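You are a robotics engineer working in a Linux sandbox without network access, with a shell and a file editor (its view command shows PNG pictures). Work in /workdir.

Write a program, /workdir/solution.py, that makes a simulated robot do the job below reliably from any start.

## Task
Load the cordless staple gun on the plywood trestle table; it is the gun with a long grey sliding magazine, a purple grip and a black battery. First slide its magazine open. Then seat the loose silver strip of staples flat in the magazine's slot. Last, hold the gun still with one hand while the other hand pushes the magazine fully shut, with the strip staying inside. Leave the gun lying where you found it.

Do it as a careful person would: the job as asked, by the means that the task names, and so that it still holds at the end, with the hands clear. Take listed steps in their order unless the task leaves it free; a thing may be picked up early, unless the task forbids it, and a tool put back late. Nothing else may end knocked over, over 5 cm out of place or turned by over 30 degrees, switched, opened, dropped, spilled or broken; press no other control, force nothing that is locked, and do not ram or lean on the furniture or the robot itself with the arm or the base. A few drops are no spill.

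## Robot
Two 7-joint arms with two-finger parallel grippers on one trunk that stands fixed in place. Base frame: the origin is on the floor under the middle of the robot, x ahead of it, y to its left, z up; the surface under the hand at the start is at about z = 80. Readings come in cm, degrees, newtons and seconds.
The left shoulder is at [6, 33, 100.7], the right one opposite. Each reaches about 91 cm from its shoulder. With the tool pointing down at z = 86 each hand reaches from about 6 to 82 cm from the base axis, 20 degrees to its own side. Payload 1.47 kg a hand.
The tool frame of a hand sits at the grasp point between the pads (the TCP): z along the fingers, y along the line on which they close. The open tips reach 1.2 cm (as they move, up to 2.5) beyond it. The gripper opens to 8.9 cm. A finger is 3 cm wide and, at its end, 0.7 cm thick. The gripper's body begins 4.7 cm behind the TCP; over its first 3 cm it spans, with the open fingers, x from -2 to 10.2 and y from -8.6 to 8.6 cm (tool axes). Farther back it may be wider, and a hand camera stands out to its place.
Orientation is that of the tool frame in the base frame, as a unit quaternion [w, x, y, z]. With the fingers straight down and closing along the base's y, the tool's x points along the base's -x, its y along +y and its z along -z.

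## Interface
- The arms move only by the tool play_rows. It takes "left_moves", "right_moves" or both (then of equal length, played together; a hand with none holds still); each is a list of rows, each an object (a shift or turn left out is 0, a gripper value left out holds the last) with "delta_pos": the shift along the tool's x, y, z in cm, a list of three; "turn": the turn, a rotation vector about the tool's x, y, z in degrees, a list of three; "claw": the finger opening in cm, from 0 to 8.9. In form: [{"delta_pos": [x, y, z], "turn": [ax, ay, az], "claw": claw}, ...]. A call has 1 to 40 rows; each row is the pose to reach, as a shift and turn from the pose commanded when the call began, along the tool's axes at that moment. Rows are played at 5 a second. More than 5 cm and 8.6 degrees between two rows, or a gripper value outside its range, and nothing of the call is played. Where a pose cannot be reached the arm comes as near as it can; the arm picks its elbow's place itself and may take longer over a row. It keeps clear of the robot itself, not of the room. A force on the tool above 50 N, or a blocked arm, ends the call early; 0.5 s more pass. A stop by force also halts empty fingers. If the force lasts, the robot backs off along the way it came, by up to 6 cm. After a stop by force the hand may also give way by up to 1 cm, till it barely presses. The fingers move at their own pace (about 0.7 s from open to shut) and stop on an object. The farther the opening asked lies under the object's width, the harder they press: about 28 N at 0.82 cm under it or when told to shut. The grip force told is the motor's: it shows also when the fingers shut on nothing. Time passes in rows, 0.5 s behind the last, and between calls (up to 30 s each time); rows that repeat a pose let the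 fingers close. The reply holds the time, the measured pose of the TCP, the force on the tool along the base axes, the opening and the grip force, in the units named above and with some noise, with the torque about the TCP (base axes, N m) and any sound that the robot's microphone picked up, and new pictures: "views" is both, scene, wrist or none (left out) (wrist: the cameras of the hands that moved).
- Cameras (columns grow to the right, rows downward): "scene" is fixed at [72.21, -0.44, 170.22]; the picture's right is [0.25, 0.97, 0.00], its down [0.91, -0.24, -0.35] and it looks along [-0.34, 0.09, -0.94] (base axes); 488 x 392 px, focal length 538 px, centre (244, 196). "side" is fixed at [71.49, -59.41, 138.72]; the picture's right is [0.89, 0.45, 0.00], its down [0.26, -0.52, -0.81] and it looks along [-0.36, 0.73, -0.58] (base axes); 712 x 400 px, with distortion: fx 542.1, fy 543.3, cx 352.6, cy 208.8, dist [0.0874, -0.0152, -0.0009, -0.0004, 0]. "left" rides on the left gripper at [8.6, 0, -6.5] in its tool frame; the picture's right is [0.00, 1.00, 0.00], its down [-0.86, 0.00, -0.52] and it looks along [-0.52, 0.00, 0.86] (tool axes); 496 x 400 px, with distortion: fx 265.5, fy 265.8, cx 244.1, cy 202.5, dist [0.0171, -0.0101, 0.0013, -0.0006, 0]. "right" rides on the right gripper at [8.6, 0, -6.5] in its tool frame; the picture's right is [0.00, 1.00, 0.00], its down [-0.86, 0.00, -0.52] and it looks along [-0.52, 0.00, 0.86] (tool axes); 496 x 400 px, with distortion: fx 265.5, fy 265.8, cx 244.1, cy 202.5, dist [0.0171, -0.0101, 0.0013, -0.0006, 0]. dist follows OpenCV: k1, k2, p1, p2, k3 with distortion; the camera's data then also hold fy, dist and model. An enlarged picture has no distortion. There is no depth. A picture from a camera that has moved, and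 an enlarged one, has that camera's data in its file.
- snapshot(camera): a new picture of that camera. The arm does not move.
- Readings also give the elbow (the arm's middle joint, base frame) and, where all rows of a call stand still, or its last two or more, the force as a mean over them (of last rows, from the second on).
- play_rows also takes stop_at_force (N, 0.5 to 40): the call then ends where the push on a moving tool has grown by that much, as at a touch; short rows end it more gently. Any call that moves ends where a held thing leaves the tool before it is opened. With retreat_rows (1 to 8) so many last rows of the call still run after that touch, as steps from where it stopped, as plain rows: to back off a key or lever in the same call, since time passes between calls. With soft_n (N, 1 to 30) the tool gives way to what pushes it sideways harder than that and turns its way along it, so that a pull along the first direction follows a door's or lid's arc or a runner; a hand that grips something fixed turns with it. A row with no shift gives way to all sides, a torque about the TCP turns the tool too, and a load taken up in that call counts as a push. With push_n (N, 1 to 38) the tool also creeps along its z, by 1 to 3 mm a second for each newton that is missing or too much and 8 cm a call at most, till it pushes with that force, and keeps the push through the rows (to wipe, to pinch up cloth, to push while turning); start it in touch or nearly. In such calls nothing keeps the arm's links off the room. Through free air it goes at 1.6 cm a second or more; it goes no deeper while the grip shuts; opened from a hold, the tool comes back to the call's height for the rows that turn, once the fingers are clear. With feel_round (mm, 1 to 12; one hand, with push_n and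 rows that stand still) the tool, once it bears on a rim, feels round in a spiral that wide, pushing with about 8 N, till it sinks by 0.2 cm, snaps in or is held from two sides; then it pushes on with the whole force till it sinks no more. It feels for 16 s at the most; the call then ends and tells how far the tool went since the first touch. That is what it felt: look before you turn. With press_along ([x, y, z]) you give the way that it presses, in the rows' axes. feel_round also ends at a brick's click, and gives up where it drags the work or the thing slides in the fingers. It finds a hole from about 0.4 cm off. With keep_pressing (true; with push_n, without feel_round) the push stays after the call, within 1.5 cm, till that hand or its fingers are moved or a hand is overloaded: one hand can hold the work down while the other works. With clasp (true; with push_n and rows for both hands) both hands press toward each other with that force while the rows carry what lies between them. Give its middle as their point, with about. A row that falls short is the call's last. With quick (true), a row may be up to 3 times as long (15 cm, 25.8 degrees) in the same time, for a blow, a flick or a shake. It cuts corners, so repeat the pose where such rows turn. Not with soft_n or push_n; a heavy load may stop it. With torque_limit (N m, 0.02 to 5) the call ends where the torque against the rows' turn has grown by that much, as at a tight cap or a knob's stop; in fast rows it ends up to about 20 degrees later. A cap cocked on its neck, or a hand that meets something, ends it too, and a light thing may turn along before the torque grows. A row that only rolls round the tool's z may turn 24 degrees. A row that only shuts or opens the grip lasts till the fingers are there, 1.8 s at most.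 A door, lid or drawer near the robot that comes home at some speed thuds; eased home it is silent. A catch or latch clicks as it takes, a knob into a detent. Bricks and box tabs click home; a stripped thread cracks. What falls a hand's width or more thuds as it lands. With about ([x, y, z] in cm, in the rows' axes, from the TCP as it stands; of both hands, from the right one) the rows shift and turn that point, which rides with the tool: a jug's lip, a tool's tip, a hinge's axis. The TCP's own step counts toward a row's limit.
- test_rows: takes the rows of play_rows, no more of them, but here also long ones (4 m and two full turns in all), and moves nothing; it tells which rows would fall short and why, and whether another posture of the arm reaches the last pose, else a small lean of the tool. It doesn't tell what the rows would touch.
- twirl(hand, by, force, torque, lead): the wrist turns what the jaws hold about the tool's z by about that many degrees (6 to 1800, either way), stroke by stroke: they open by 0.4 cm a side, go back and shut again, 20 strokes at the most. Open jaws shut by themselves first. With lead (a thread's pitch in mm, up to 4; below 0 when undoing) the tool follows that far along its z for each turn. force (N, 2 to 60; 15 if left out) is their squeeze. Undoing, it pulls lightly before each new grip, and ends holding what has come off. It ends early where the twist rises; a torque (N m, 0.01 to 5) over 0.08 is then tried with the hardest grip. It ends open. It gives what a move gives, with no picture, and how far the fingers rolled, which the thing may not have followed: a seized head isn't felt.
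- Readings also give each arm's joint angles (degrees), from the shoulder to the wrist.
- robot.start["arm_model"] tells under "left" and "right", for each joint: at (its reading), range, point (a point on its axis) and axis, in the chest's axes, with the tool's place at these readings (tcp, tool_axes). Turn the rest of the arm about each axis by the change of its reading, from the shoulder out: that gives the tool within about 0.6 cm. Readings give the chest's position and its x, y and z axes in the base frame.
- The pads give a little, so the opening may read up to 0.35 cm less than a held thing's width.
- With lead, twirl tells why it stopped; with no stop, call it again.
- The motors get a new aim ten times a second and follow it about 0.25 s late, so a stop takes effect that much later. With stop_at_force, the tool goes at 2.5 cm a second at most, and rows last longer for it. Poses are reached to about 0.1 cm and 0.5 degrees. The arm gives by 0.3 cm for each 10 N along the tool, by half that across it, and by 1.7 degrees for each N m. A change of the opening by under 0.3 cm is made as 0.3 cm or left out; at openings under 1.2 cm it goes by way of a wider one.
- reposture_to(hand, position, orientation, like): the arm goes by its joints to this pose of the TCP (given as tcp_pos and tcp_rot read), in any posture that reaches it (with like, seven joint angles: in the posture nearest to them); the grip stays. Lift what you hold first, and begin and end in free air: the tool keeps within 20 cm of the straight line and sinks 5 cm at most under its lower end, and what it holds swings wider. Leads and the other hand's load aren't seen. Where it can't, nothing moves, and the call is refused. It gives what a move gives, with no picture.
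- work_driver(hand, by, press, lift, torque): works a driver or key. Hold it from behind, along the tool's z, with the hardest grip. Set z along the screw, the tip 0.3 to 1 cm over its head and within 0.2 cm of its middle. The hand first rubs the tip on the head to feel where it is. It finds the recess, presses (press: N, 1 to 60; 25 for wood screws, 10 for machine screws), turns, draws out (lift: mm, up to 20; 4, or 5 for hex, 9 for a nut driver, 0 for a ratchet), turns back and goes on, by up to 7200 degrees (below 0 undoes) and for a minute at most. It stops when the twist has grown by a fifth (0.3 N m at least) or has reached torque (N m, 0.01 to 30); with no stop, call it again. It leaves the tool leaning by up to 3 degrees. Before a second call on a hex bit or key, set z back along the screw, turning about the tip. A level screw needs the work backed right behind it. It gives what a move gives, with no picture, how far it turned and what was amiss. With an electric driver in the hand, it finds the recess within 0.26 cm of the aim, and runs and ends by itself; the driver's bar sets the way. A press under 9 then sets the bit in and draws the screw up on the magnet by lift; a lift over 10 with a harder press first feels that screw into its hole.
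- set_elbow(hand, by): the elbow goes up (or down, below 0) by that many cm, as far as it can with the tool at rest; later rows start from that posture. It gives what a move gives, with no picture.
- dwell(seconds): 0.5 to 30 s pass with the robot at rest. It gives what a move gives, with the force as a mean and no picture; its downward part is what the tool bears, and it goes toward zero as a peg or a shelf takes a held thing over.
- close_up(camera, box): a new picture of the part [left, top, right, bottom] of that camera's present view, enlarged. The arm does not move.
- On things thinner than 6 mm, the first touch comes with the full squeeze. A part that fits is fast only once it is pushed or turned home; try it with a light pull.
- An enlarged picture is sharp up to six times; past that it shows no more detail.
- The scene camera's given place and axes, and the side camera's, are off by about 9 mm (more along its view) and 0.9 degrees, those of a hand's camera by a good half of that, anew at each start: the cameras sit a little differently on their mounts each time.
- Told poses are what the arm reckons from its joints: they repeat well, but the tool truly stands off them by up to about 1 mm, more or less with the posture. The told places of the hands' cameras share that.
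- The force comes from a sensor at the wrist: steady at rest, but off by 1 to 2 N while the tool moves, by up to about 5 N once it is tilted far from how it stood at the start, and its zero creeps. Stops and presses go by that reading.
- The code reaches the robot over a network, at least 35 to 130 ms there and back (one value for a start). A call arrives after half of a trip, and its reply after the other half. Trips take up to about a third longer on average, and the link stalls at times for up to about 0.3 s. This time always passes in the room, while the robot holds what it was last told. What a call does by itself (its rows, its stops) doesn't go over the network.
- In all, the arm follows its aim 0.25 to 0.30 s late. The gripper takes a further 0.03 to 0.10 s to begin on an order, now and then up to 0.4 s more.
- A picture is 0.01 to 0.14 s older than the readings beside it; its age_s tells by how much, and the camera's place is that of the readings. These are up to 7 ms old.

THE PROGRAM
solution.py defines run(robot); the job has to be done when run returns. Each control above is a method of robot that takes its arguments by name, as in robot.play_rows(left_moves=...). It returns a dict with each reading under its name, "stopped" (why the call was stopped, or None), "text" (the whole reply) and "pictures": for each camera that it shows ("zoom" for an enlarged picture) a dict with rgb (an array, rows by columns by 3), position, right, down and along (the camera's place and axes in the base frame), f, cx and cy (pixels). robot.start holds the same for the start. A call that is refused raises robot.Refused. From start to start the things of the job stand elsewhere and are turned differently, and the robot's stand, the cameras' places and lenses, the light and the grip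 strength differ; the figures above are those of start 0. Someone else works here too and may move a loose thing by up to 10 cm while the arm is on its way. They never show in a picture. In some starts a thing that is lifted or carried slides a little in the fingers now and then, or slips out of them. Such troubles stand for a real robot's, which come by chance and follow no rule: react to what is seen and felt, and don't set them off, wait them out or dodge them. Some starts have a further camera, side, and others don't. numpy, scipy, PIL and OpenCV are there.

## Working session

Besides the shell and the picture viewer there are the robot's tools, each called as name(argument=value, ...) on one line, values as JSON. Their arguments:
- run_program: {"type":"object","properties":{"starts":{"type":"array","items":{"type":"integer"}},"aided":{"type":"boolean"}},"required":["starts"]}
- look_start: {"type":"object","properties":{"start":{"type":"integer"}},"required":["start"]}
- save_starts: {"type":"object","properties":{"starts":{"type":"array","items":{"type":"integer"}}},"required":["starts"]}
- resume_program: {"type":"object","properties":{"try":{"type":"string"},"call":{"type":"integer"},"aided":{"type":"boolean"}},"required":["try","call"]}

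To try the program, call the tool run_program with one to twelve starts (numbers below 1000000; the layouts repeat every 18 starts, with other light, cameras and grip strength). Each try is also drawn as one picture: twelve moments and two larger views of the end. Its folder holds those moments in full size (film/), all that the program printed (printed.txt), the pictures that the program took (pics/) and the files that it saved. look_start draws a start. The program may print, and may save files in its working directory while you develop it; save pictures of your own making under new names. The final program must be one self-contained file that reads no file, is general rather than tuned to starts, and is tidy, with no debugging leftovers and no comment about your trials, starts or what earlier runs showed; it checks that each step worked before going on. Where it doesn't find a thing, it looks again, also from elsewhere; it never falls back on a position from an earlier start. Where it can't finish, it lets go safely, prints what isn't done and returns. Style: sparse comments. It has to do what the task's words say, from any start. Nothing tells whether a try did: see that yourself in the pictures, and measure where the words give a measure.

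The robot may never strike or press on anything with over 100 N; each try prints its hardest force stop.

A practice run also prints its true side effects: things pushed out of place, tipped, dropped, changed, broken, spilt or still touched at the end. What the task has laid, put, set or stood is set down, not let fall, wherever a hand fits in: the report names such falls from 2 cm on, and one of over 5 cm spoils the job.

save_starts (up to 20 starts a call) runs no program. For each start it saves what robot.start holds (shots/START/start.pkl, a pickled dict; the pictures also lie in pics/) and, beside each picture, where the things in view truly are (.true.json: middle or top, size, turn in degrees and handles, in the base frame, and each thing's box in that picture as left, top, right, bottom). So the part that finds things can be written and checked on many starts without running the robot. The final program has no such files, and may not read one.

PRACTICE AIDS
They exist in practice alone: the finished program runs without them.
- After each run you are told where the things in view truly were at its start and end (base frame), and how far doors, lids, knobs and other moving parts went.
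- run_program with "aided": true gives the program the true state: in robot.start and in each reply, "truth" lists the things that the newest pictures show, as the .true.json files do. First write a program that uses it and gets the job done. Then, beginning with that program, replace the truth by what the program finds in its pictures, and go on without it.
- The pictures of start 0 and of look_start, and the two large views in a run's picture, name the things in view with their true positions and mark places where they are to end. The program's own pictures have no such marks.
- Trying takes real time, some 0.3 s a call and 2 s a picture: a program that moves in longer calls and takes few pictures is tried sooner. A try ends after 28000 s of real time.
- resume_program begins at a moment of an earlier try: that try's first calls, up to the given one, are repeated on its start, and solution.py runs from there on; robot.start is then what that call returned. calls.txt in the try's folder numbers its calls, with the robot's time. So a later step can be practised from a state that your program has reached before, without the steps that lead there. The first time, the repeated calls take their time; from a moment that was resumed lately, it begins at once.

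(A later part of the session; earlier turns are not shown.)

run_program(starts=[1,2,3,6,7,8,10,12,13,15], aided=true)

```text
start 1: the program ran to its end; ended at 89 s after 64 calls; force stops 0; side effects: none; picture: runs/010_start1/film.png
truly, at the start (base frame, cm): staple gun magazine middle [47.9, -15.7, 83.3], slid to 0.0 (shut 0.0, open 11.0); staple strip middle [54.2, 10.5, 80.4], turned -69.0 degrees; staple gun magazine top [47.9, -17.5, 82.5], turned 90.0 degrees; staple gun middle [42.2, -19.6, 82.6], turned -180.0 degrees; staple gun trigger middle [39.0, -22.0, 82.2], slid to -0.0 (shut 0.0, open 0.7); staple gun battery release catch middle [36.1, -5.6, 85.2], turned to -0.0 degrees (shut 0.0, open 10.0); stapler safety nose middle [51.3, -28.2, 82.6], slid to -0.0 (shut 0.0, open 0.8); seam roller wheel middle [35.0, 23.0, 81.9], turned to 0.0 degrees (shut 0.0, open 360.0); staple gun battery middle [36.1, -6.6, 82.6], turned -180.0 degrees; blue underlay piece middle [62.0, -19.0, 81.9], turned 90.0 degrees; plywood subfloor panel middle [62.0, -19.0, 80.9], turned 90.0 degrees; blistered cork panel middle [50.0, 35.0, 80.7], turned 90.0 degrees; seam roller middle [32.9, 36.3, 81.5], turned 90.0 degrees
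truly, at the end (base frame, cm): staple gun magazine middle [47.8, -15.6, 83.3], slid to 0.0 (shut 0.0, open 11.0); staple strip middle [48.0, -17.6, 83.1], turned -90.0 degrees; staple gun magazine top [47.8, -17.4, 82.5], turned 91.0 degrees; staple gun middle [42.1, -19.6, 82.6], turned -179.0 degrees; staple gun trigger middle [38.9, -22.0, 82.2], slid to -0.0 (shut 0.0, open 0.7); staple gun battery release catch middle [35.9, -5.6, 85.2], turned to -0.0 degrees (shut 0.0, open 10.0); staple gun battery middle [35.9, -6.6, 82.6], turned -179.0 degrees; stapler safety nose middle [51.3, -28.1, 82.6], slid to -0.0 (shut 0.0, open 0.8); blue underlay piece middle [62.0, -19.0, 81.9], turned 90.0 degrees; plywood subfloor panel middle [62.0, -19.0, 80.9], turned 90.0 degrees; damp pine board middle [78.0, -17.0, 80.9], turned 90.0 degrees; seam roller wheel middle [35.0, 23.0, 81.9], turned to 0.0 degrees (shut 0.0, open 360.0)
truly, parts that move: staple gun magazine slides from 0 (shut) to 110 (open) mm: 0 at the start, 0 to 110 on the way, 0 at the end; staple gun trigger slides from 0 (shut) to 7 (open) mm: -0 at the start, -0 to -0 on the way, -0 at the end; staple gun battery release catch turns from 0 (shut) to 10 (open) degrees: -0 at the start, -0 to -0 on the way, -0 at the end; stapler safety nose slides from 0 (shut) to 8 (open) mm: -0 at the start, -0 to -0 on the way, -0 at the end; seam roller wheel turns from 0 (shut) to 360 (open) degrees: 0 at the start, 0 to 0 on the way, 0 at the end

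start 2: the program ran to its end; ended at 90 s after 64 calls; force stops 0; side effects: none; picture: runs/010_start2/film.png
truly, at the start (base frame, cm): staple gun magazine middle [52.9, -10.7, 83.3], slid to 0.0 (shut 0.0, open 11.0); staple strip middle [56.9, 12.7, 80.4], turned 45.0 degrees; staple gun magazine top [52.9, -12.5, 82.5], turned 90.0 degrees; staple gun middle [47.2, -14.6, 82.6], turned -180.0 degrees; staple gun trigger middle [44.0, -17.0, 82.2], slid to -0.0 (shut 0.0, open 0.7); staple gun battery release catch middle [41.1, -0.6, 85.2], turned to -0.0 degrees (shut 0.0, open 10.0); stapler safety nose middle [56.3, -23.2, 82.6], slid to -0.0 (shut 0.0, open 0.8); staple gun battery middle [41.1, -1.6, 82.6], turned -180.0 degrees; seam roller wheel middle [40.0, 28.0, 81.9], turned to 0.0 degrees (shut 0.0, open 360.0); blue underlay piece middle [67.0, -14.0, 81.9], turned 90.0 degrees; plywood subfloor panel middle [67.0, -14.0, 80.9], turned 90.0 degrees; seam roller middle [37.9, 41.3, 81.5], turned 90.0 degrees; blistered cork panel middle [55.0, 40.0, 80.7], turned 90.0 degrees
truly, at the end (base frame, cm): staple gun magazine middle [53.0, -10.8, 83.3], slid to 0.0 (shut 0.0, open 11.0); staple strip middle [53.9, 19.0, 80.4], turned 40.0 degrees; staple gun magazine top [53.0, -12.6, 82.5], turned 90.0 degrees; staple gun middle [47.2, -14.7, 82.6], turned 180.0 degrees; staple gun trigger middle [44.0, -17.1, 82.2], slid to -0.0 (shut 0.0, open 0.7); staple gun battery release catch middle [41.2, -0.6, 85.2], turned to -0.0 degrees (shut 0.0, open 10.0); staple gun battery middle [41.2, -1.6, 82.6], turned 180.0 degrees; stapler safety nose middle [56.3, -23.4, 82.6], slid to -0.0 (shut 0.0, open 0.8); blue underlay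 piece middle [67.0, -14.0, 81.9], turned 90.0 degrees; plywood subfloor panel middle [67.0, -14.0, 80.9], turned 90.0 degrees; damp pine board middle [83.0, -12.0, 80.9], turned 90.0 degrees; seam roller wheel middle [40.0, 28.0, 81.9], turned to 0.0 degrees (shut 0.0, open 360.0)
truly, parts that move: staple gun magazine slides from 0 (shut) to 110 (open) mm: 0 at the start, 0 to 110 on the way, 0 at the end; staple gun trigger slides from 0 (shut) to 7 (open) mm: -0 at the start, -0 to -0 on the way, -0 at the end; staple gun battery release catch turns from 0 (shut) to 10 (open) degrees: -0 at the start, -0 to -0 on the way, -0 at the end; stapler safety nose slides from 0 (shut) to 8 (open) mm: -0 at the start, -0 to -0 on the way, -0 at the end; seam roller wheel turns from 0 (shut) to 360 (open) degrees: 0 at the start, 0 to 0 on the way, 0 at the end

start 3: the program ran to its end; ended at 99 s after 64 calls; force stops 0; side effects: none; picture: runs/010_start3/film.png
truly, at the start (base frame, cm): staple gun magazine middle [52.9, -5.7, 83.3], slid to 0.0 (shut 0.0, open 11.0); staple strip middle [33.7, 8.1, 80.4], turned 105.0 degrees; staple gun magazine top [52.9, -7.5, 82.5], turned 90.0 degrees; staple gun middle [47.2, -9.6, 82.6], turned -180.0 degrees; staple gun battery release catch middle [41.1, 4.4, 85.2], turned to -0.0 degrees (shut 0.0, open 10.0); seam roller wheel middle [40.0, 33.0, 81.9], turned to 0.0 degrees (shut 0.0, open 360.0); staple gun battery middle [41.1, 3.4, 82.6], turned -180.0 degrees; staple gun trigger middle [44.0, -12.0, 82.2], slid to -0.0 (shut 0.0, open 0.7); blistered cork panel middle [55.0, 45.0, 80.7], turned 90.0 degrees; stapler safety nose middle [56.3, -18.2, 82.6], slid to -0.0 (shut 0.0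, open 0.8); seam roller middle [37.9, 46.3, 81.5], turned 90.0 degrees; blue underlay piece middle [67.0, -9.0, 81.9], turned 90.0 degrees; bare baseboard piece middle [72.9, 40.0, 80.6], turned 90.0 degrees; plywood subfloor panel middle [67.0, -9.0, 80.9], turned 90.0 degrees
truly, at the end (base frame, cm): staple gun magazine middle [52.9, -5.7, 83.3], slid to 0.0 (shut 0.0, open 11.0); staple strip middle [37.5, 9.8, 80.4], turned 95.0 degrees; staple gun magazine top [52.9, -7.4, 82.5], turned 91.0 degrees; staple gun middle [47.2, -9.6, 82.6], turned -179.0 degrees; staple gun trigger middle [44.0, -12.0, 82.2], slid to -0.0 (shut 0.0, open 0.7); staple gun battery release catch middle [41.0, 4.4, 85.2], turned to -0.0 degrees (shut 0.0, open 10.0); staple gun battery middle [41.0, 3.4, 82.6], turned -179.0 degrees; stapler safety nose middle [56.3, -18.1, 82.6], slid to -0.0 (shut 0.0, open 0.8); blue underlay piece middle [67.0, -9.0, 81.9], turned 90.0 degrees; plywood subfloor panel middle [67.0, -9.0, 80.9], turned 90.0 degrees; damp pine board middle [83.0, -7.0, 80.9], turned 90.0 degrees; seam roller wheel middle [40.0, 33.0, 81.9], turned to 0.0 degrees (shut 0.0, open 360.0)
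truly, parts that move: staple gun magazine slides from 0 (shut) to 110 (open) mm: 0 at the start, 0 to 110 on the way, 0 at the end; staple gun battery release catch turns from 0 (shut) to 10 (open) degrees: -0 at the start, -0 to -0 on the way, -0 at the end; seam roller wheel turns from 0 (shut) to 360 (open) degrees: 0 at the start, 0 to 0 on the way, 0 at the end; staple gun trigger slides from 0 (shut) to 7 (open) mm: -0 at the start, -0 to -0 on the way, -0 at the end; stapler safety nose slides from 0 (shut) to 8 (open) mm: -0 at the start, -0 to -0 on the way, -0 at the end

start 6: the program ran to its end; ended at 91 s after 64 calls; force stops 0; side effects: none; picture: runs/010_start6/film.png
truly, at the start (base frame, cm): staple gun magazine middle [47.9, -15.7, 83.3], slid to 0.0 (shut 0.0, open 11.0); staple strip middle [29.8, 15.6, 80.4], turned -77.0 degrees; staple gun magazine top [47.9, -17.5, 82.5], turned 90.0 degrees; staple gun middle [42.1, -19.7, 82.6], turned 180.0 degrees; staple gun battery release catch middle [36.1, -5.6, 85.2], turned to -0.0 degrees (shut 0.0, open 10.0); staple gun trigger middle [39.0, -22.0, 82.2], slid to -0.0 (shut 0.0, open 0.7); staple gun battery middle [36.1, -6.6, 82.6], turned 180.0 degrees; stapler safety nose middle [51.2, -28.3, 82.6], slid to -0.0 (shut 0.0, open 0.8); seam roller wheel middle [35.0, 23.0, 81.9], turned to 0.0 degrees (shut 0.0, open 360.0); blue underlay piece middle [62.0, -19.0, 81.9], turned 90.0 degrees; plywood subfloor panel middle [62.0, -19.0, 80.9], turned 90.0 degrees; blistered cork panel middle [50.0, 35.0, 80.7], turned 90.0 degrees; seam roller middle [32.9, 36.3, 81.5], turned 90.0 degrees
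truly, at the end (base frame, cm): staple gun magazine middle [47.8, -15.6, 83.3], slid to 0.0 (shut 0.0, open 11.0); staple strip middle [48.0, -17.4, 83.1], turned -90.0 degrees; staple gun magazine top [47.8, -17.3, 82.5], turned 91.0 degrees; staple gun middle [42.1, -19.5, 82.6], turned -179.0 degrees; staple gun trigger middle [39.0, -21.9, 82.2], slid to -0.0 (shut 0.0, open 0.7); staple gun battery release catch middle [35.9, -5.5, 85.2], turned to -0.0 degrees (shut 0.0, open 10.0); staple gun battery middle [35.9, -6.5, 82.6], turned -179.0 degrees; stapler safety nose middle [51.3, -28.1, 82.6], slid to -0.0 (shut 0.0, open 0.8); blue underlay piece middle [62.0, -19.0, 81.9], turned 90.0 degrees; plywood subfloor panel middle [62.0, -19.0, 80.9], turned 90.0 degrees; damp pine board middle [78.0, -17.0, 80.9], turned 90.0 degrees; seam roller wheel middle [35.0, 23.0, 81.9], turned to 0.0 degrees (shut 0.0, open 360.0)
truly, parts that move: staple gun magazine slides from 0 (shut) to 110 (open) mm: 0 at the start, 0 to 110 on the way, 0 at the end; staple gun battery release catch turns from 0 (shut) to 10 (open) degrees: -0 at the start, -0 to -0 on the way, -0 at the end; staple gun trigger slides from 0 (shut) to 7 (open) mm: -0 at the start, -0 to -0 on the way, -0 at the end; stapler safety nose slides from 0 (shut) to 8 (open) mm: -0 at the start, -0 to -0 on the way, -0 at the end; seam roller wheel turns from 0 (shut) to 360 (open) degrees: 0 at the start, 0 to 0 on the way, 0 at the end

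start 7: the program ran to its end; ended at 92 s after 64 calls; force stops 0; side effects: none; picture: runs/010_start7/film.png
truly, at the start (base frame, cm): staple gun magazine middle [52.9, -15.7, 83.3], slid to 0.0 (shut 0.0, open 11.0); staple strip middle [37.1, 15.7, 80.4], turned 165.0 degrees; staple gun magazine top [52.9, -17.5, 82.5], turned 90.0 degrees; staple gun middle [47.1, -19.7, 82.6], turned 180.0 degrees; staple gun battery release catch middle [41.1, -5.6, 85.2], turned to -0.0 degrees (shut 0.0, open 10.0); staple gun battery middle [41.1, -6.6, 82.6], turned 180.0 degrees; seam roller wheel middle [40.0, 23.0, 81.9], turned to 0.0 degrees (shut 0.0, open 360.0); staple gun trigger middle [44.0, -22.0, 82.2], slid to -0.0 (shut 0.0, open 0.7); stapler safety nose middle [56.2, -28.3, 82.6], slid to -0.0 (shut 0.0, open 0.8); seam roller middle [37.9, 36.3, 81.5], turned 90.0 degrees; blistered cork panel middle [55.0, 35.0, 80.7], turned 90.0 degrees; blue underlay piece middle [67.0, -19.0, 81.9], turned 90.0 degrees
truly, at the end (base frame, cm): staple gun magazine middle [52.8, -15.6, 83.3], slid to 0.0 (shut 0.0, open 11.0); staple strip middle [53.0, -17.5, 83.1], turned 90.0 degrees; staple gun magazine top [52.8, -17.4, 82.5], turned 91.0 degrees; staple gun middle [47.1, -19.6, 82.6], turned -179.0 degrees; staple gun trigger middle [44.0, -21.9, 82.2], slid to -0.0 (shut 0.0, open 0.7); staple gun battery release catch middle [40.9, -5.5, 85.2], turned to -0.0 degrees (shut 0.0, open 10.0); staple gun battery middle [40.9, -6.5, 82.6], turned -179.0 degrees; stapler safety nose middle [56.3, -28.1, 82.6], slid to -0.0 (shut 0.0, open 0.8); blue underlay piece middle [67.0, -19.0, 81.9], turned 90.0 degrees; plywood subfloor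 panel middle [67.0, -19.0, 80.9], turned 90.0 degrees; damp pine board middle [83.0, -17.0, 80.9], turned 90.0 degrees; seam roller wheel middle [40.0, 23.0, 81.9], turned to 0.0 degrees (shut 0.0, open 360.0)
truly, parts that move: staple gun magazine slides from 0 (shut) to 110 (open) mm: 0 at the start, 0 to 110 on the way, 0 at the end; staple gun battery release catch turns from 0 (shut) to 10 (open) degrees: -0 at the start, -0 to -0 on the way, -0 at the end; seam roller wheel turns from 0 (shut) to 360 (open) degrees: 0 at the start, 0 to 0 on the way, 0 at the end; staple gun trigger slides from 0 (shut) to 7 (open) mm: -0 at the start, -0 to -0 on the way, -0 at the end; stapler safety nose slides from 0 (shut) to 8 (open) mm: -0 at the start, -0 to -0 on the way, -0 at the end

start 8: the program ran to its end; ended at 90 s after 64 calls; force stops 0; side effects: none; picture: runs/010_start8/film.png
truly, at the start (base frame, cm): staple gun magazine middle [47.9, -15.7, 83.3], slid to 0.0 (shut 0.0, open 11.0); staple strip middle [41.7, 9.0, 80.4], turned 46.0 degrees; staple gun magazine top [47.9, -17.5, 82.5], turned 90.0 degrees; staple gun middle [42.2, -19.6, 82.6], turned -180.0 degrees; staple gun battery release catch middle [36.1, -5.6, 85.2], turned to -0.0 degrees (shut 0.0, open 10.0); seam roller wheel middle [35.0, 23.0, 81.9], turned to 0.0 degrees (shut 0.0, open 360.0); staple gun battery middle [36.1, -6.6, 82.6], turned -180.0 degrees; staple gun trigger middle [39.0, -22.0, 82.2], slid to -0.0 (shut 0.0, open 0.7); stapler safety nose middle [51.3, -28.2, 82.6], slid to -0.0 (shut 0.0, open 0.8); blistered cork panel middle [50.0, 35.0, 80.7], turned 90.0 degrees; bare baseboard piece middle [67.9, 30.0, 80.6], turned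 90.0 degrees; seam roller middle [32.9, 36.3, 81.5], turned 90.0 degrees; blue underlay piece middle [62.0, -19.0, 81.9], turned 90.0 degrees; plywood subfloor panel middle [62.0, -19.0, 80.9], turned 90.0 degrees
truly, at the end (base frame, cm): staple gun magazine middle [47.8, -15.6, 83.3], slid to 0.0 (shut 0.0, open 11.0); staple strip middle [48.0, -17.5, 83.1], turned 91.0 degrees; staple gun magazine top [47.8, -17.3, 82.5], turned 91.0 degrees; staple gun middle [42.1, -19.5, 82.6], turned -179.0 degrees; staple gun trigger middle [38.9, -21.9, 82.2], slid to -0.0 (shut 0.0, open 0.7); staple gun battery release catch middle [35.9, -5.5, 85.2], turned to -0.0 degrees (shut 0.0, open 10.0); staple gun battery middle [35.9, -6.5, 82.6], turned -179.0 degrees; stapler safety nose middle [51.2, -28.0, 82.6], slid to -0.0 (shut 0.0, open 0.8); blue underlay piece middle [62.0, -19.0, 81.9], turned 90.0 degrees; plywood subfloor panel middle [62.0, -19.0, 80.9], turned 90.0 degrees; damp pine board middle [78.0, -17.0, 80.9], turned 90.0 degrees; seam roller wheel middle [35.0, 23.0, 81.9], turned to 0.0 degrees (shut 0.0, open 360.0)
truly, parts that move: staple gun magazine slides from 0 (shut) to 110 (open) mm: 0 at the start, 0 to 110 on the way, 0 at the end; staple gun battery release catch turns from 0 (shut) to 10 (open) degrees: -0 at the start, -0 to -0 on the way, -0 at the end; seam roller wheel turns from 0 (shut) to 360 (open) degrees: 0 at the start, 0 to 0 on the way, 0 at the end; staple gun trigger slides from 0 (shut) to 7 (open) mm: -0 at the start, -0 to -0 on the way, -0 at the end; stapler safety nose slides from 0 (shut) to 8 (open) mm: -0 at the start, -0 to -0 on the way, -0 at the end

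start 10: the program ran to its end; ended at 94 s after 64 calls; force stops 0; side effects: none; picture: runs/010_start10/film.png
truly, at the start (base frame, cm): staple gun magazine middle [52.9, -15.7, 83.3], slid to 0.0 (shut 0.0, open 11.0); staple strip middle [57.4, 13.8, 80.4], turned -32.0 degrees; staple gun magazine top [52.9, -17.5, 82.5], turned 90.0 degrees; staple gun middle [47.2, -19.6, 82.6], turned -180.0 degrees; stapler safety nose middle [56.3, -28.2, 82.6], slid to -0.0 (shut 0.0, open 0.8); staple gun trigger middle [44.0, -22.0, 82.2], slid to -0.0 (shut 0.0, open 0.7); seam roller wheel middle [40.0, 23.0, 81.9], turned to 0.0 degrees (shut 0.0, open 360.0); blue underlay piece middle [67.0, -19.0, 81.9], turned 90.0 degrees; plywood subfloor panel middle [67.0, -19.0, 80.9], turned 90.0 degrees; staple gun battery release catch middle [41.1, -5.6, 85.2], turned to -0.0 degrees (shut 0.0, open 10.0); blistered cork panel middle [55.0, 35.0, 80.7], turned 90.0 degrees; seam roller middle [37.9, 36.3, 81.5], turned 90.0 degrees; staple gun battery middle [41.1, -6.6, 82.6], turned -180.0 degrees; damp pine board middle [83.0, -17.0, 80.9], turned 90.0 degrees; bare baseboard piece middle [72.9, 30.0, 80.6], turned 90.0 degrees
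truly, at the end (base frame, cm): staple gun magazine middle [53.1, -15.6, 83.3], slid to 0.0 (shut 0.0, open 11.0); staple strip middle [49.6, 18.5, 80.4], turned -32.0 degrees; staple gun magazine top [53.1, -17.4, 82.5], turned 91.0 degrees; staple gun middle [47.4, -19.6, 82.6], turned -179.0 degrees; staple gun trigger middle [44.3, -22.0, 82.2], slid to -0.0 (shut 0.0, open 0.7); staple gun battery release catch middle [41.2, -5.6, 85.2], turned to -0.0 degrees (shut 0.0, open 10.0); staple gun battery middle [41.2, -6.6, 82.6], turned -179.0 degrees; stapler safety nose middle [56.6, -28.1, 82.6], slid to -0.0 (shut 0.0, open 0.8); blue underlay piece middle [67.0, -19.0, 81.9], turned 90.0 degrees; plywood subfloor panel middle [67.0, -19.0, 80.9], turned 90.0 degrees; damp pine board middle [83.0, -17.0, 80.9], turned 90.0 degrees; seam roller wheel middle [40.0, 23.0, 81.9], turned to 0.0 degrees (shut 0.0, open 360.0)
truly, parts that move: staple gun magazine slides from 0 (shut) to 110 (open) mm: 0 at the start, 0 to 110 on the way, 0 at the end; stapler safety nose slides from 0 (shut) to 8 (open) mm: -0 at the start, -0 to -0 on the way, -0 at the end; staple gun trigger slides from 0 (shut) to 7 (open) mm: -0 at the start, -0 to -0 on the way, -0 at the end; seam roller wheel turns from 0 (shut) to 360 (open) degrees: 0 at the start, 0 to 0 on the way, 0 at the end; staple gun battery release catch turns from 0 (shut) to 10 (open) degrees: -0 at the start, -0 to -0 on the way, -0 at the end

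start 12: the program ran to its end; ended at 91 s after 64 calls; force stops 0; side effects: none; picture: runs/010_start12/film.png
truly, at the start (base frame, cm): staple gun magazine middle [47.9, -10.7, 83.3], slid to 0.0 (shut 0.0, open 11.0); staple strip middle [43.4, 9.6, 80.4], turned 164.0 degrees; staple gun magazine top [47.9, -12.5, 82.5], turned 90.0 degrees; staple gun middle [42.2, -14.6, 82.6], turned -180.0 degrees; staple gun trigger middle [39.0, -17.0, 82.2], slid to -0.0 (shut 0.0, open 0.7); stapler safety nose middle [51.3, -23.2, 82.6], slid to -0.0 (shut 0.0, open 0.8); staple gun battery release catch middle [36.1, -0.6, 85.2], turned to -0.0 degrees (shut 0.0, open 10.0); staple gun battery middle [36.1, -1.6, 82.6], turned -180.0 degrees; seam roller wheel middle [35.0, 28.0, 81.9], turned to 0.0 degrees (shut 0.0, open 360.0); blue underlay piece middle [62.0, -14.0, 81.9], turned 90.0 degrees; plywood subfloor panel middle [62.0, -14.0, 80.9], turned 90.0 degrees; blistered cork panel middle [50.0, 40.0, 80.7], turned 90.0 degrees; bare baseboard piece middle [67.9, 35.0, 80.6], turned 90.0 degrees; seam roller middle [32.9, 41.3, 81.5], turned 90.0 degrees; damp pine board middle [78.0, -12.0, 80.9], turned 90.0 degrees
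truly, at the end (base frame, cm): staple gun magazine middle [47.8, -10.7, 83.3], slid to 0.0 (shut 0.0, open 11.0); staple strip middle [48.0, -12.3, 83.1], turned 90.0 degrees; staple gun magazine top [47.8, -12.4, 82.5], turned 90.0 degrees; staple gun middle [42.1, -14.6, 82.6], turned -180.0 degrees; staple gun trigger middle [39.0, -17.0, 82.2], slid to -0.0 (shut 0.0, open 0.7); staple gun battery release catch middle [36.0, -0.6, 85.2], turned to -0.0 degrees (shut 0.0, open 10.0); staple gun battery middle [36.0, -1.6, 82.6], turned -180.0 degrees; stapler safety nose middle [51.2, -23.2, 82.6], slid to -0.0 (shut 0.0, open 0.8); blue underlay piece middle [62.0, -14.0, 81.9], turned 90.0 degrees; plywood subfloor panel middle [62.0, -14.0, 80.9], turned 90.0 degrees; damp pine board middle [78.0, -12.0, 80.9], turned 90.0 degrees; seam roller wheel middle [35.0, 28.0, 81.9], turned to 0.0 degrees (shut 0.0, open 360.0)
truly, parts that move: staple gun magazine slides from 0 (shut) to 110 (open) mm: 0 at the start, 0 to 110 on the way, 0 at the end; staple gun trigger slides from 0 (shut) to 7 (open) mm: -0 at the start, -0 to -0 on the way, -0 at the end; stapler safety nose slides from 0 (shut) to 8 (open) mm: -0 at the start, -0 to -0 on the way, -0 at the end; staple gun battery release catch turns from 0 (shut) to 10 (open) degrees: -0 at the start, -0 to -0 on the way, -0 at the end; seam roller wheel turns from 0 (shut) to 360 (open) degrees: 0 at the start, 0 to 0 on the way, 0 at the end

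start 13: the program ran to its end; ended at 101 s after 64 calls; force stops 0; side effects: none; picture: runs/010_start13/film.png
truly, at the start (base frame, cm): staple gun magazine middle [57.9, -5.7, 83.3], slid to 0.0 (shut 0.0, open 11.0); staple strip middle [61.3, 12.8, 80.4], turned -178.0 degrees; staple gun magazine top [57.9, -7.5, 82.5], turned 90.0 degrees; staple gun middle [52.1, -9.7, 82.6], turned 180.0 degrees; staple gun battery release catch middle [46.1, 4.4, 85.2], turned to -0.0 degrees (shut 0.0, open 10.0); staple gun trigger middle [49.0, -12.0, 82.2], slid to -0.0 (shut 0.0, open 0.7); staple gun battery middle [46.1, 3.4, 82.6], turned 180.0 degrees; seam roller wheel middle [45.0, 33.0, 81.9], turned to 0.0 degrees (shut 0.0, open 360.0); stapler safety nose middle [61.2, -18.3, 82.6], slid to -0.0 (shut 0.0, open 0.8); blue underlay piece middle [72.0, -9.0, 81.9], turned 90.0 degrees; plywood subfloor panel middle [72.0, -9.0, 80.9], turned 90.0 degrees; seam roller middle [42.9, 46.3, 81.5], turned 90.0 degrees; blistered cork panel middle [60.0, 45.0, 80.7], turned 90.0 degrees
truly, at the end (base frame, cm): staple gun magazine middle [58.2, -5.7, 83.3], slid to 0.0 (shut 0.0, open 11.0); staple strip middle [54.1, 15.1, 80.4], turned -178.0 degrees; staple gun magazine top [58.2, -7.4, 82.5], turned 91.0 degrees; staple gun middle [52.5, -9.6, 82.6], turned -179.0 degrees; staple gun trigger middle [49.4, -12.0, 82.2], slid to -0.0 (shut 0.0, open 0.7); staple gun battery release catch middle [46.3, 4.4, 85.2], turned to -0.0 degrees (shut 0.0, open 10.0); staple gun battery middle [46.3, 3.4, 82.6], turned -179.0 degrees; stapler safety nose middle [61.7, -18.1, 82.6], slid to -0.0 (shut 0.0, open 0.8); blue underlay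 piece middle [72.0, -9.0, 81.9], turned 90.0 degrees; plywood subfloor panel middle [72.0, -9.0, 80.9], turned 90.0 degrees; damp pine board middle [88.0, -7.0, 80.9], turned 90.0 degrees; seam roller wheel middle [45.0, 33.0, 81.9], turned to 0.0 degrees (shut 0.0, open 360.0)
truly, parts that move: staple gun magazine slides from 0 (shut) to 110 (open) mm: 0 at the start, 0 to 110 on the way, 0 at the end; staple gun battery release catch turns from 0 (shut) to 10 (open) degrees: -0 at the start, -0 to -0 on the way, -0 at the end; staple gun trigger slides from 0 (shut) to 7 (open) mm: -0 at the start, -0 to -0 on the way, -0 at the end; seam roller wheel turns from 0 (shut) to 360 (open) degrees: 0 at the start, 0 to 0 on the way, 0 at the end; stapler safety nose slides from 0 (shut) to 8 (open) mm: -0 at the start, -0 to -0 on the way, -0 at the end

start 15: the program ran to its end; ended at 92 s after 64 calls; force stops 0; side effects: none; picture: runs/010_start15/film.png
truly, at the start (base frame, cm): staple gun magazine middle [57.9, -10.7, 83.3], slid to 0.0 (shut 0.0, open 11.0); staple strip middle [43.2, 5.8, 80.4], turned -36.0 degrees; staple gun magazine top [57.9, -12.5, 82.5], turned 90.0 degrees; staple gun middle [52.1, -14.7, 82.6], turned 180.0 degrees; staple gun battery release catch middle [46.1, -0.6, 85.2], turned to -0.0 degrees (shut 0.0, open 10.0); staple gun trigger middle [49.0, -17.0, 82.2], slid to -0.0 (shut 0.0, open 0.7); staple gun battery middle [46.1, -1.6, 82.6], turned 180.0 degrees; seam roller wheel middle [45.0, 28.0, 81.9], turned to 0.0 degrees (shut 0.0, open 360.0); stapler safety nose middle [61.2, -23.3, 82.6], slid to -0.0 (shut 0.0, open 0.8)
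truly, at the end (base frame, cm): staple gun magazine middle [57.7, -10.6, 83.3], slid to 0.0 (shut 0.0, open 11.0); staple strip middle [58.1, -12.7, 83.1], turned -90.0 degrees; staple gun magazine top [57.8, -12.3, 82.5], turned 91.0 degrees; staple gun middle [52.0, -14.5, 82.6], turned -179.0 degrees; staple gun trigger middle [48.9, -16.9, 82.2], slid to -0.0 (shut 0.0, open 0.7); staple gun battery release catch middle [45.8, -0.6, 85.2], turned to -0.0 degrees (shut 0.0, open 10.0); staple gun battery middle [45.8, -1.6, 82.6], turned -179.0 degrees; stapler safety nose middle [61.3, -23.0, 82.6], slid to -0.0 (shut 0.0, open 0.8); blue underlay piece middle [72.0, -14.0, 81.9], turned 90.0 degrees; plywood subfloor panel middle [72.0, -14.0, 80.9], turned 90.0 degrees; damp pine board middle [88.0, -12.0, 80.9], turned 90.0 degrees; seam roller wheel middle [45.0, 28.0, 81.9], turned to 0.0 degrees (shut 0.0, open 360.0)
truly, parts that move: staple gun magazine slides from 0 (shut) to 110 (open) mm: 0 at the start, 0 to 110 on the way, 0 at the end; staple gun battery release catch turns from 0 (shut) to 10 (open) degrees: -0 at the start, -0 to -0 on the way, -0 at the end; staple gun trigger slides from 0 (shut) to 7 (open) mm: -0 at the start, -0 to -0 on the way, -0 at the end; seam roller wheel turns from 0 (shut) to 360 (open) degrees: 0 at the start, 0 to 0 on the way, 0 at the end; stapler safety nose slides from 0 (shut) to 8 (open) mm: -0 at the start, -0 to -0 on the way, -0 at the end
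```

```bash
cd /workdir; for s in 2 3 10 13; do echo == $s; sed 's/; the commanded.*//; s/F \[.*\] \[.*\] gap/gap/' runs/010_start$s/log.txt | grep -v '^left t.*changed by' | cut -c1-200 | grep -E '^(start|survey|moved|touch|grip|carried|REACH|left)'; done; grep -h -E '^(shut|REACH)' runs/010*/log.txt | cut -c1-220;  grep -h -E '^(carried)' runs/010*/log.txt | sed 's/.*strip//' | tr '\n' ';'
python3 - <<'E'
import pickle,cv2,numpy as np
rows=[]
for s in (2,3,10,13):
    D={p['name']:p for p in pickle.load(open(f'runs/010_start{s}/data.pkl','rb'))}
    rows.append(np.hstack([D[n]['rgb'] for n in ('survey90','near','low','around')]))
cv2.imwrite('pics/m.png',np.vstack(rows)[...,::-1])
E
```

```text
== 2
start gap 8.88 8.88 mag 0.0 [47.2, -14.6, 82.6] -180.0 strip [56.9, 12.7, 80.4] 45.0 0 []
survey gap 3.52 7.95 mag 11.0 [47.1, -14.6, 82.6] 180.0 strip [56.9, 12.7, 80.4] 45.0 0 []
touch 82.43
grip gap 0.0 7.95 mag 11.0 [47.1, -14.6, 82.6] 180.0 strip [53.9, 19.0, 80.4] 40.0 0 []
carried gap 0.0 7.95 mag 11.0 [47.1, -14.6, 82.6] 180.0 strip [53.9, 19.0, 80.4] 40.0 0 []
== 3
start gap 8.88 8.88 mag 0.0 [47.2, -9.6, 82.6] -180.0 strip [33.7, 8.1, 80.4] 105.0 0 []
survey gap 3.52 7.96 mag 11.0 [47.1, -9.5, 82.6] -179.0 strip [33.7, 8.1, 80.4] 105.0 0 []
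touch 82.52
grip gap 1.12 7.96 mag 11.0 [47.1, -9.5, 82.6] -179.0 strip [33.8, 8.1, 80.4] 105.0 0 []
left t 58.2 to [33.03 10.61 89.2 ] at [33.02, 10.62, 89.18] F [-0.2, -0.2, -0.4] gap 0.0 21.8 stop True ['stopped in row 4 (left hand): the held thing left the tool
carried gap 0.0 8.0 mag 11.0 [47.1, -9.5, 82.6] -179.0 strip [37.5, 9.8, 80.4] 95.0 180 []
== 10
start gap 8.88 8.88 mag 0.0 [47.2, -19.6, 82.6] -180.0 strip [57.4, 13.8, 80.4] -32.0 0 []
survey gap 3.52 7.96 mag 11.0 [47.0, -19.5, 82.6] -179.0 strip [57.4, 13.8, 80.4] -32.0 0 []
touch 82.41
grip gap 0.0 8.0 mag 11.0 [47.0, -19.5, 82.6] -179.0 strip [49.6, 18.5, 80.4] -32.0 0 []
carried gap 0.0 8.0 mag 11.0 [47.0, -19.5, 82.6] -179.0 strip [49.6, 18.5, 80.4] -32.0 0 []
== 13
start gap 8.87 8.87 mag 0.0 [52.1, -9.7, 82.6] 180.0 strip [61.3, 12.8, 80.4] -178.0 0 []
survey gap 3.47 7.96 mag 11.0 [52.1, -9.6, 82.6] -179.0 strip [61.3, 12.8, 80.4] -178.0 0 []
touch 82.54
grip gap 0.0 7.96 mag 11.0 [52.1, -9.6, 82.6] -179.0 strip [54.1, 15.1, 80.4] -178.0 0 []
carried gap 0.0 7.96 mag 11.0 [52.1, -9.6, 82.6] -179.0 strip [54.1, 15.1, 80.4] -178.0 0 []
shut F [0.2, 9.2, -0.8] [-1.1, -5.5, 0.6] gap 1.66 5.59 mag -0.0 [42.1, -19.8, 82.6] 180.0 strip [48.1, -17.9, 83.1] -91.0 0 ['heard: click']
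shut F [-0.7, 9.3, 1.9] [-0.7, -5.0, 1.1] gap 1.68 5.6 mag -0.0 [47.5, -19.8, 82.6] 180.0 strip [49.6, 18.5, 80.4] -32.0 0 ['heard: click']
shut F [0.7, 9.6, 0.6] [-1.1, -4.8, 1.2] gap 1.68 5.61 mag -0.0 [42.1, -14.8, 82.6] 180.0 strip [48.1, -12.6, 83.1] 90.0 0 ['heard: click']
shut F [-0.2, 10.5, 3.0] [-2.1, -4.9, 1.6] gap 1.67 5.61 mag -0.0 [52.5, -9.8, 82.6] 180.0 strip [54.1, 15.1, 80.4] -178.0 0 ['heard: click']
shut F [1.0, 9.3, 0.9] [-2.5, -4.9, 0.0] gap 1.63 5.61 mag -0.0 [52.1, -14.7, 82.6] -180.0 strip [58.1, -13.0, 83.1] -91.0 0 ['heard: click']
shut F [-0.3, 9.1, 2.2] [-1.5, -4.0, 0.0] gap 1.65 5.6 mag -0.0 [47.2, -14.9, 82.6] 179.0 strip [53.9, 19.0, 80.4] 40.0 0 ['heard: click']
shut F [0.8, 9.9, 0.6] [-1.8, -5.8, 0.0] gap 1.68 5.6 mag -0.0 [47.2, -9.8, 82.6] 180.0 strip [37.5, 9.8, 80.4] 95.0 180 ['heard: click']
shut F [-0.5, 9.4, 0.9] [-1.1, -6.0, 0.1] gap 1.68 5.59 mag -0.0 [42.1, -19.7, 82.6] 180.0 strip [48.1, -17.7, 83.1] -91.0 0 ['heard: click']
shut F [0.2, 9.7, 0.9] [-1.3, -5.3, 0.6] gap 1.73 5.6 mag -0.0 [47.2, -19.8, 82.6] 180.0 strip [53.1, -17.8, 83.1] 89.0 0 ['heard: click']
shut F [0.5, 10.4, 0.7] [-1.2, -6.4, 0.3] gap 1.68 5.6 mag -0.0 [42.1, -19.7, 82.6] 180.0 strip [48.1, -17.8, 83.1] 90.0 0 ['heard: click']
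 [47.8, -6.5, 87.0] -90.0 0 []; [49.6, 18.5, 80.4] -32.0 0 []; [48.0, -1.4, 87.1] 90.0 0 []; [54.1, 15.1, 80.4] -178.0 0 []; [57.9, -1.5, 87.1] -90.0 1 []; [53.9, 19.0, 80.4] 40.0 0 []; [37.5, 9.8, 80.4] 95.0 180 []; [47.9, -6.6, 86.9] -90.0 2 []; [52.9, -6.4, 87.0] 90.0 0 []; [48.0, -6.6, 86.7] 90.0 3 [];
```

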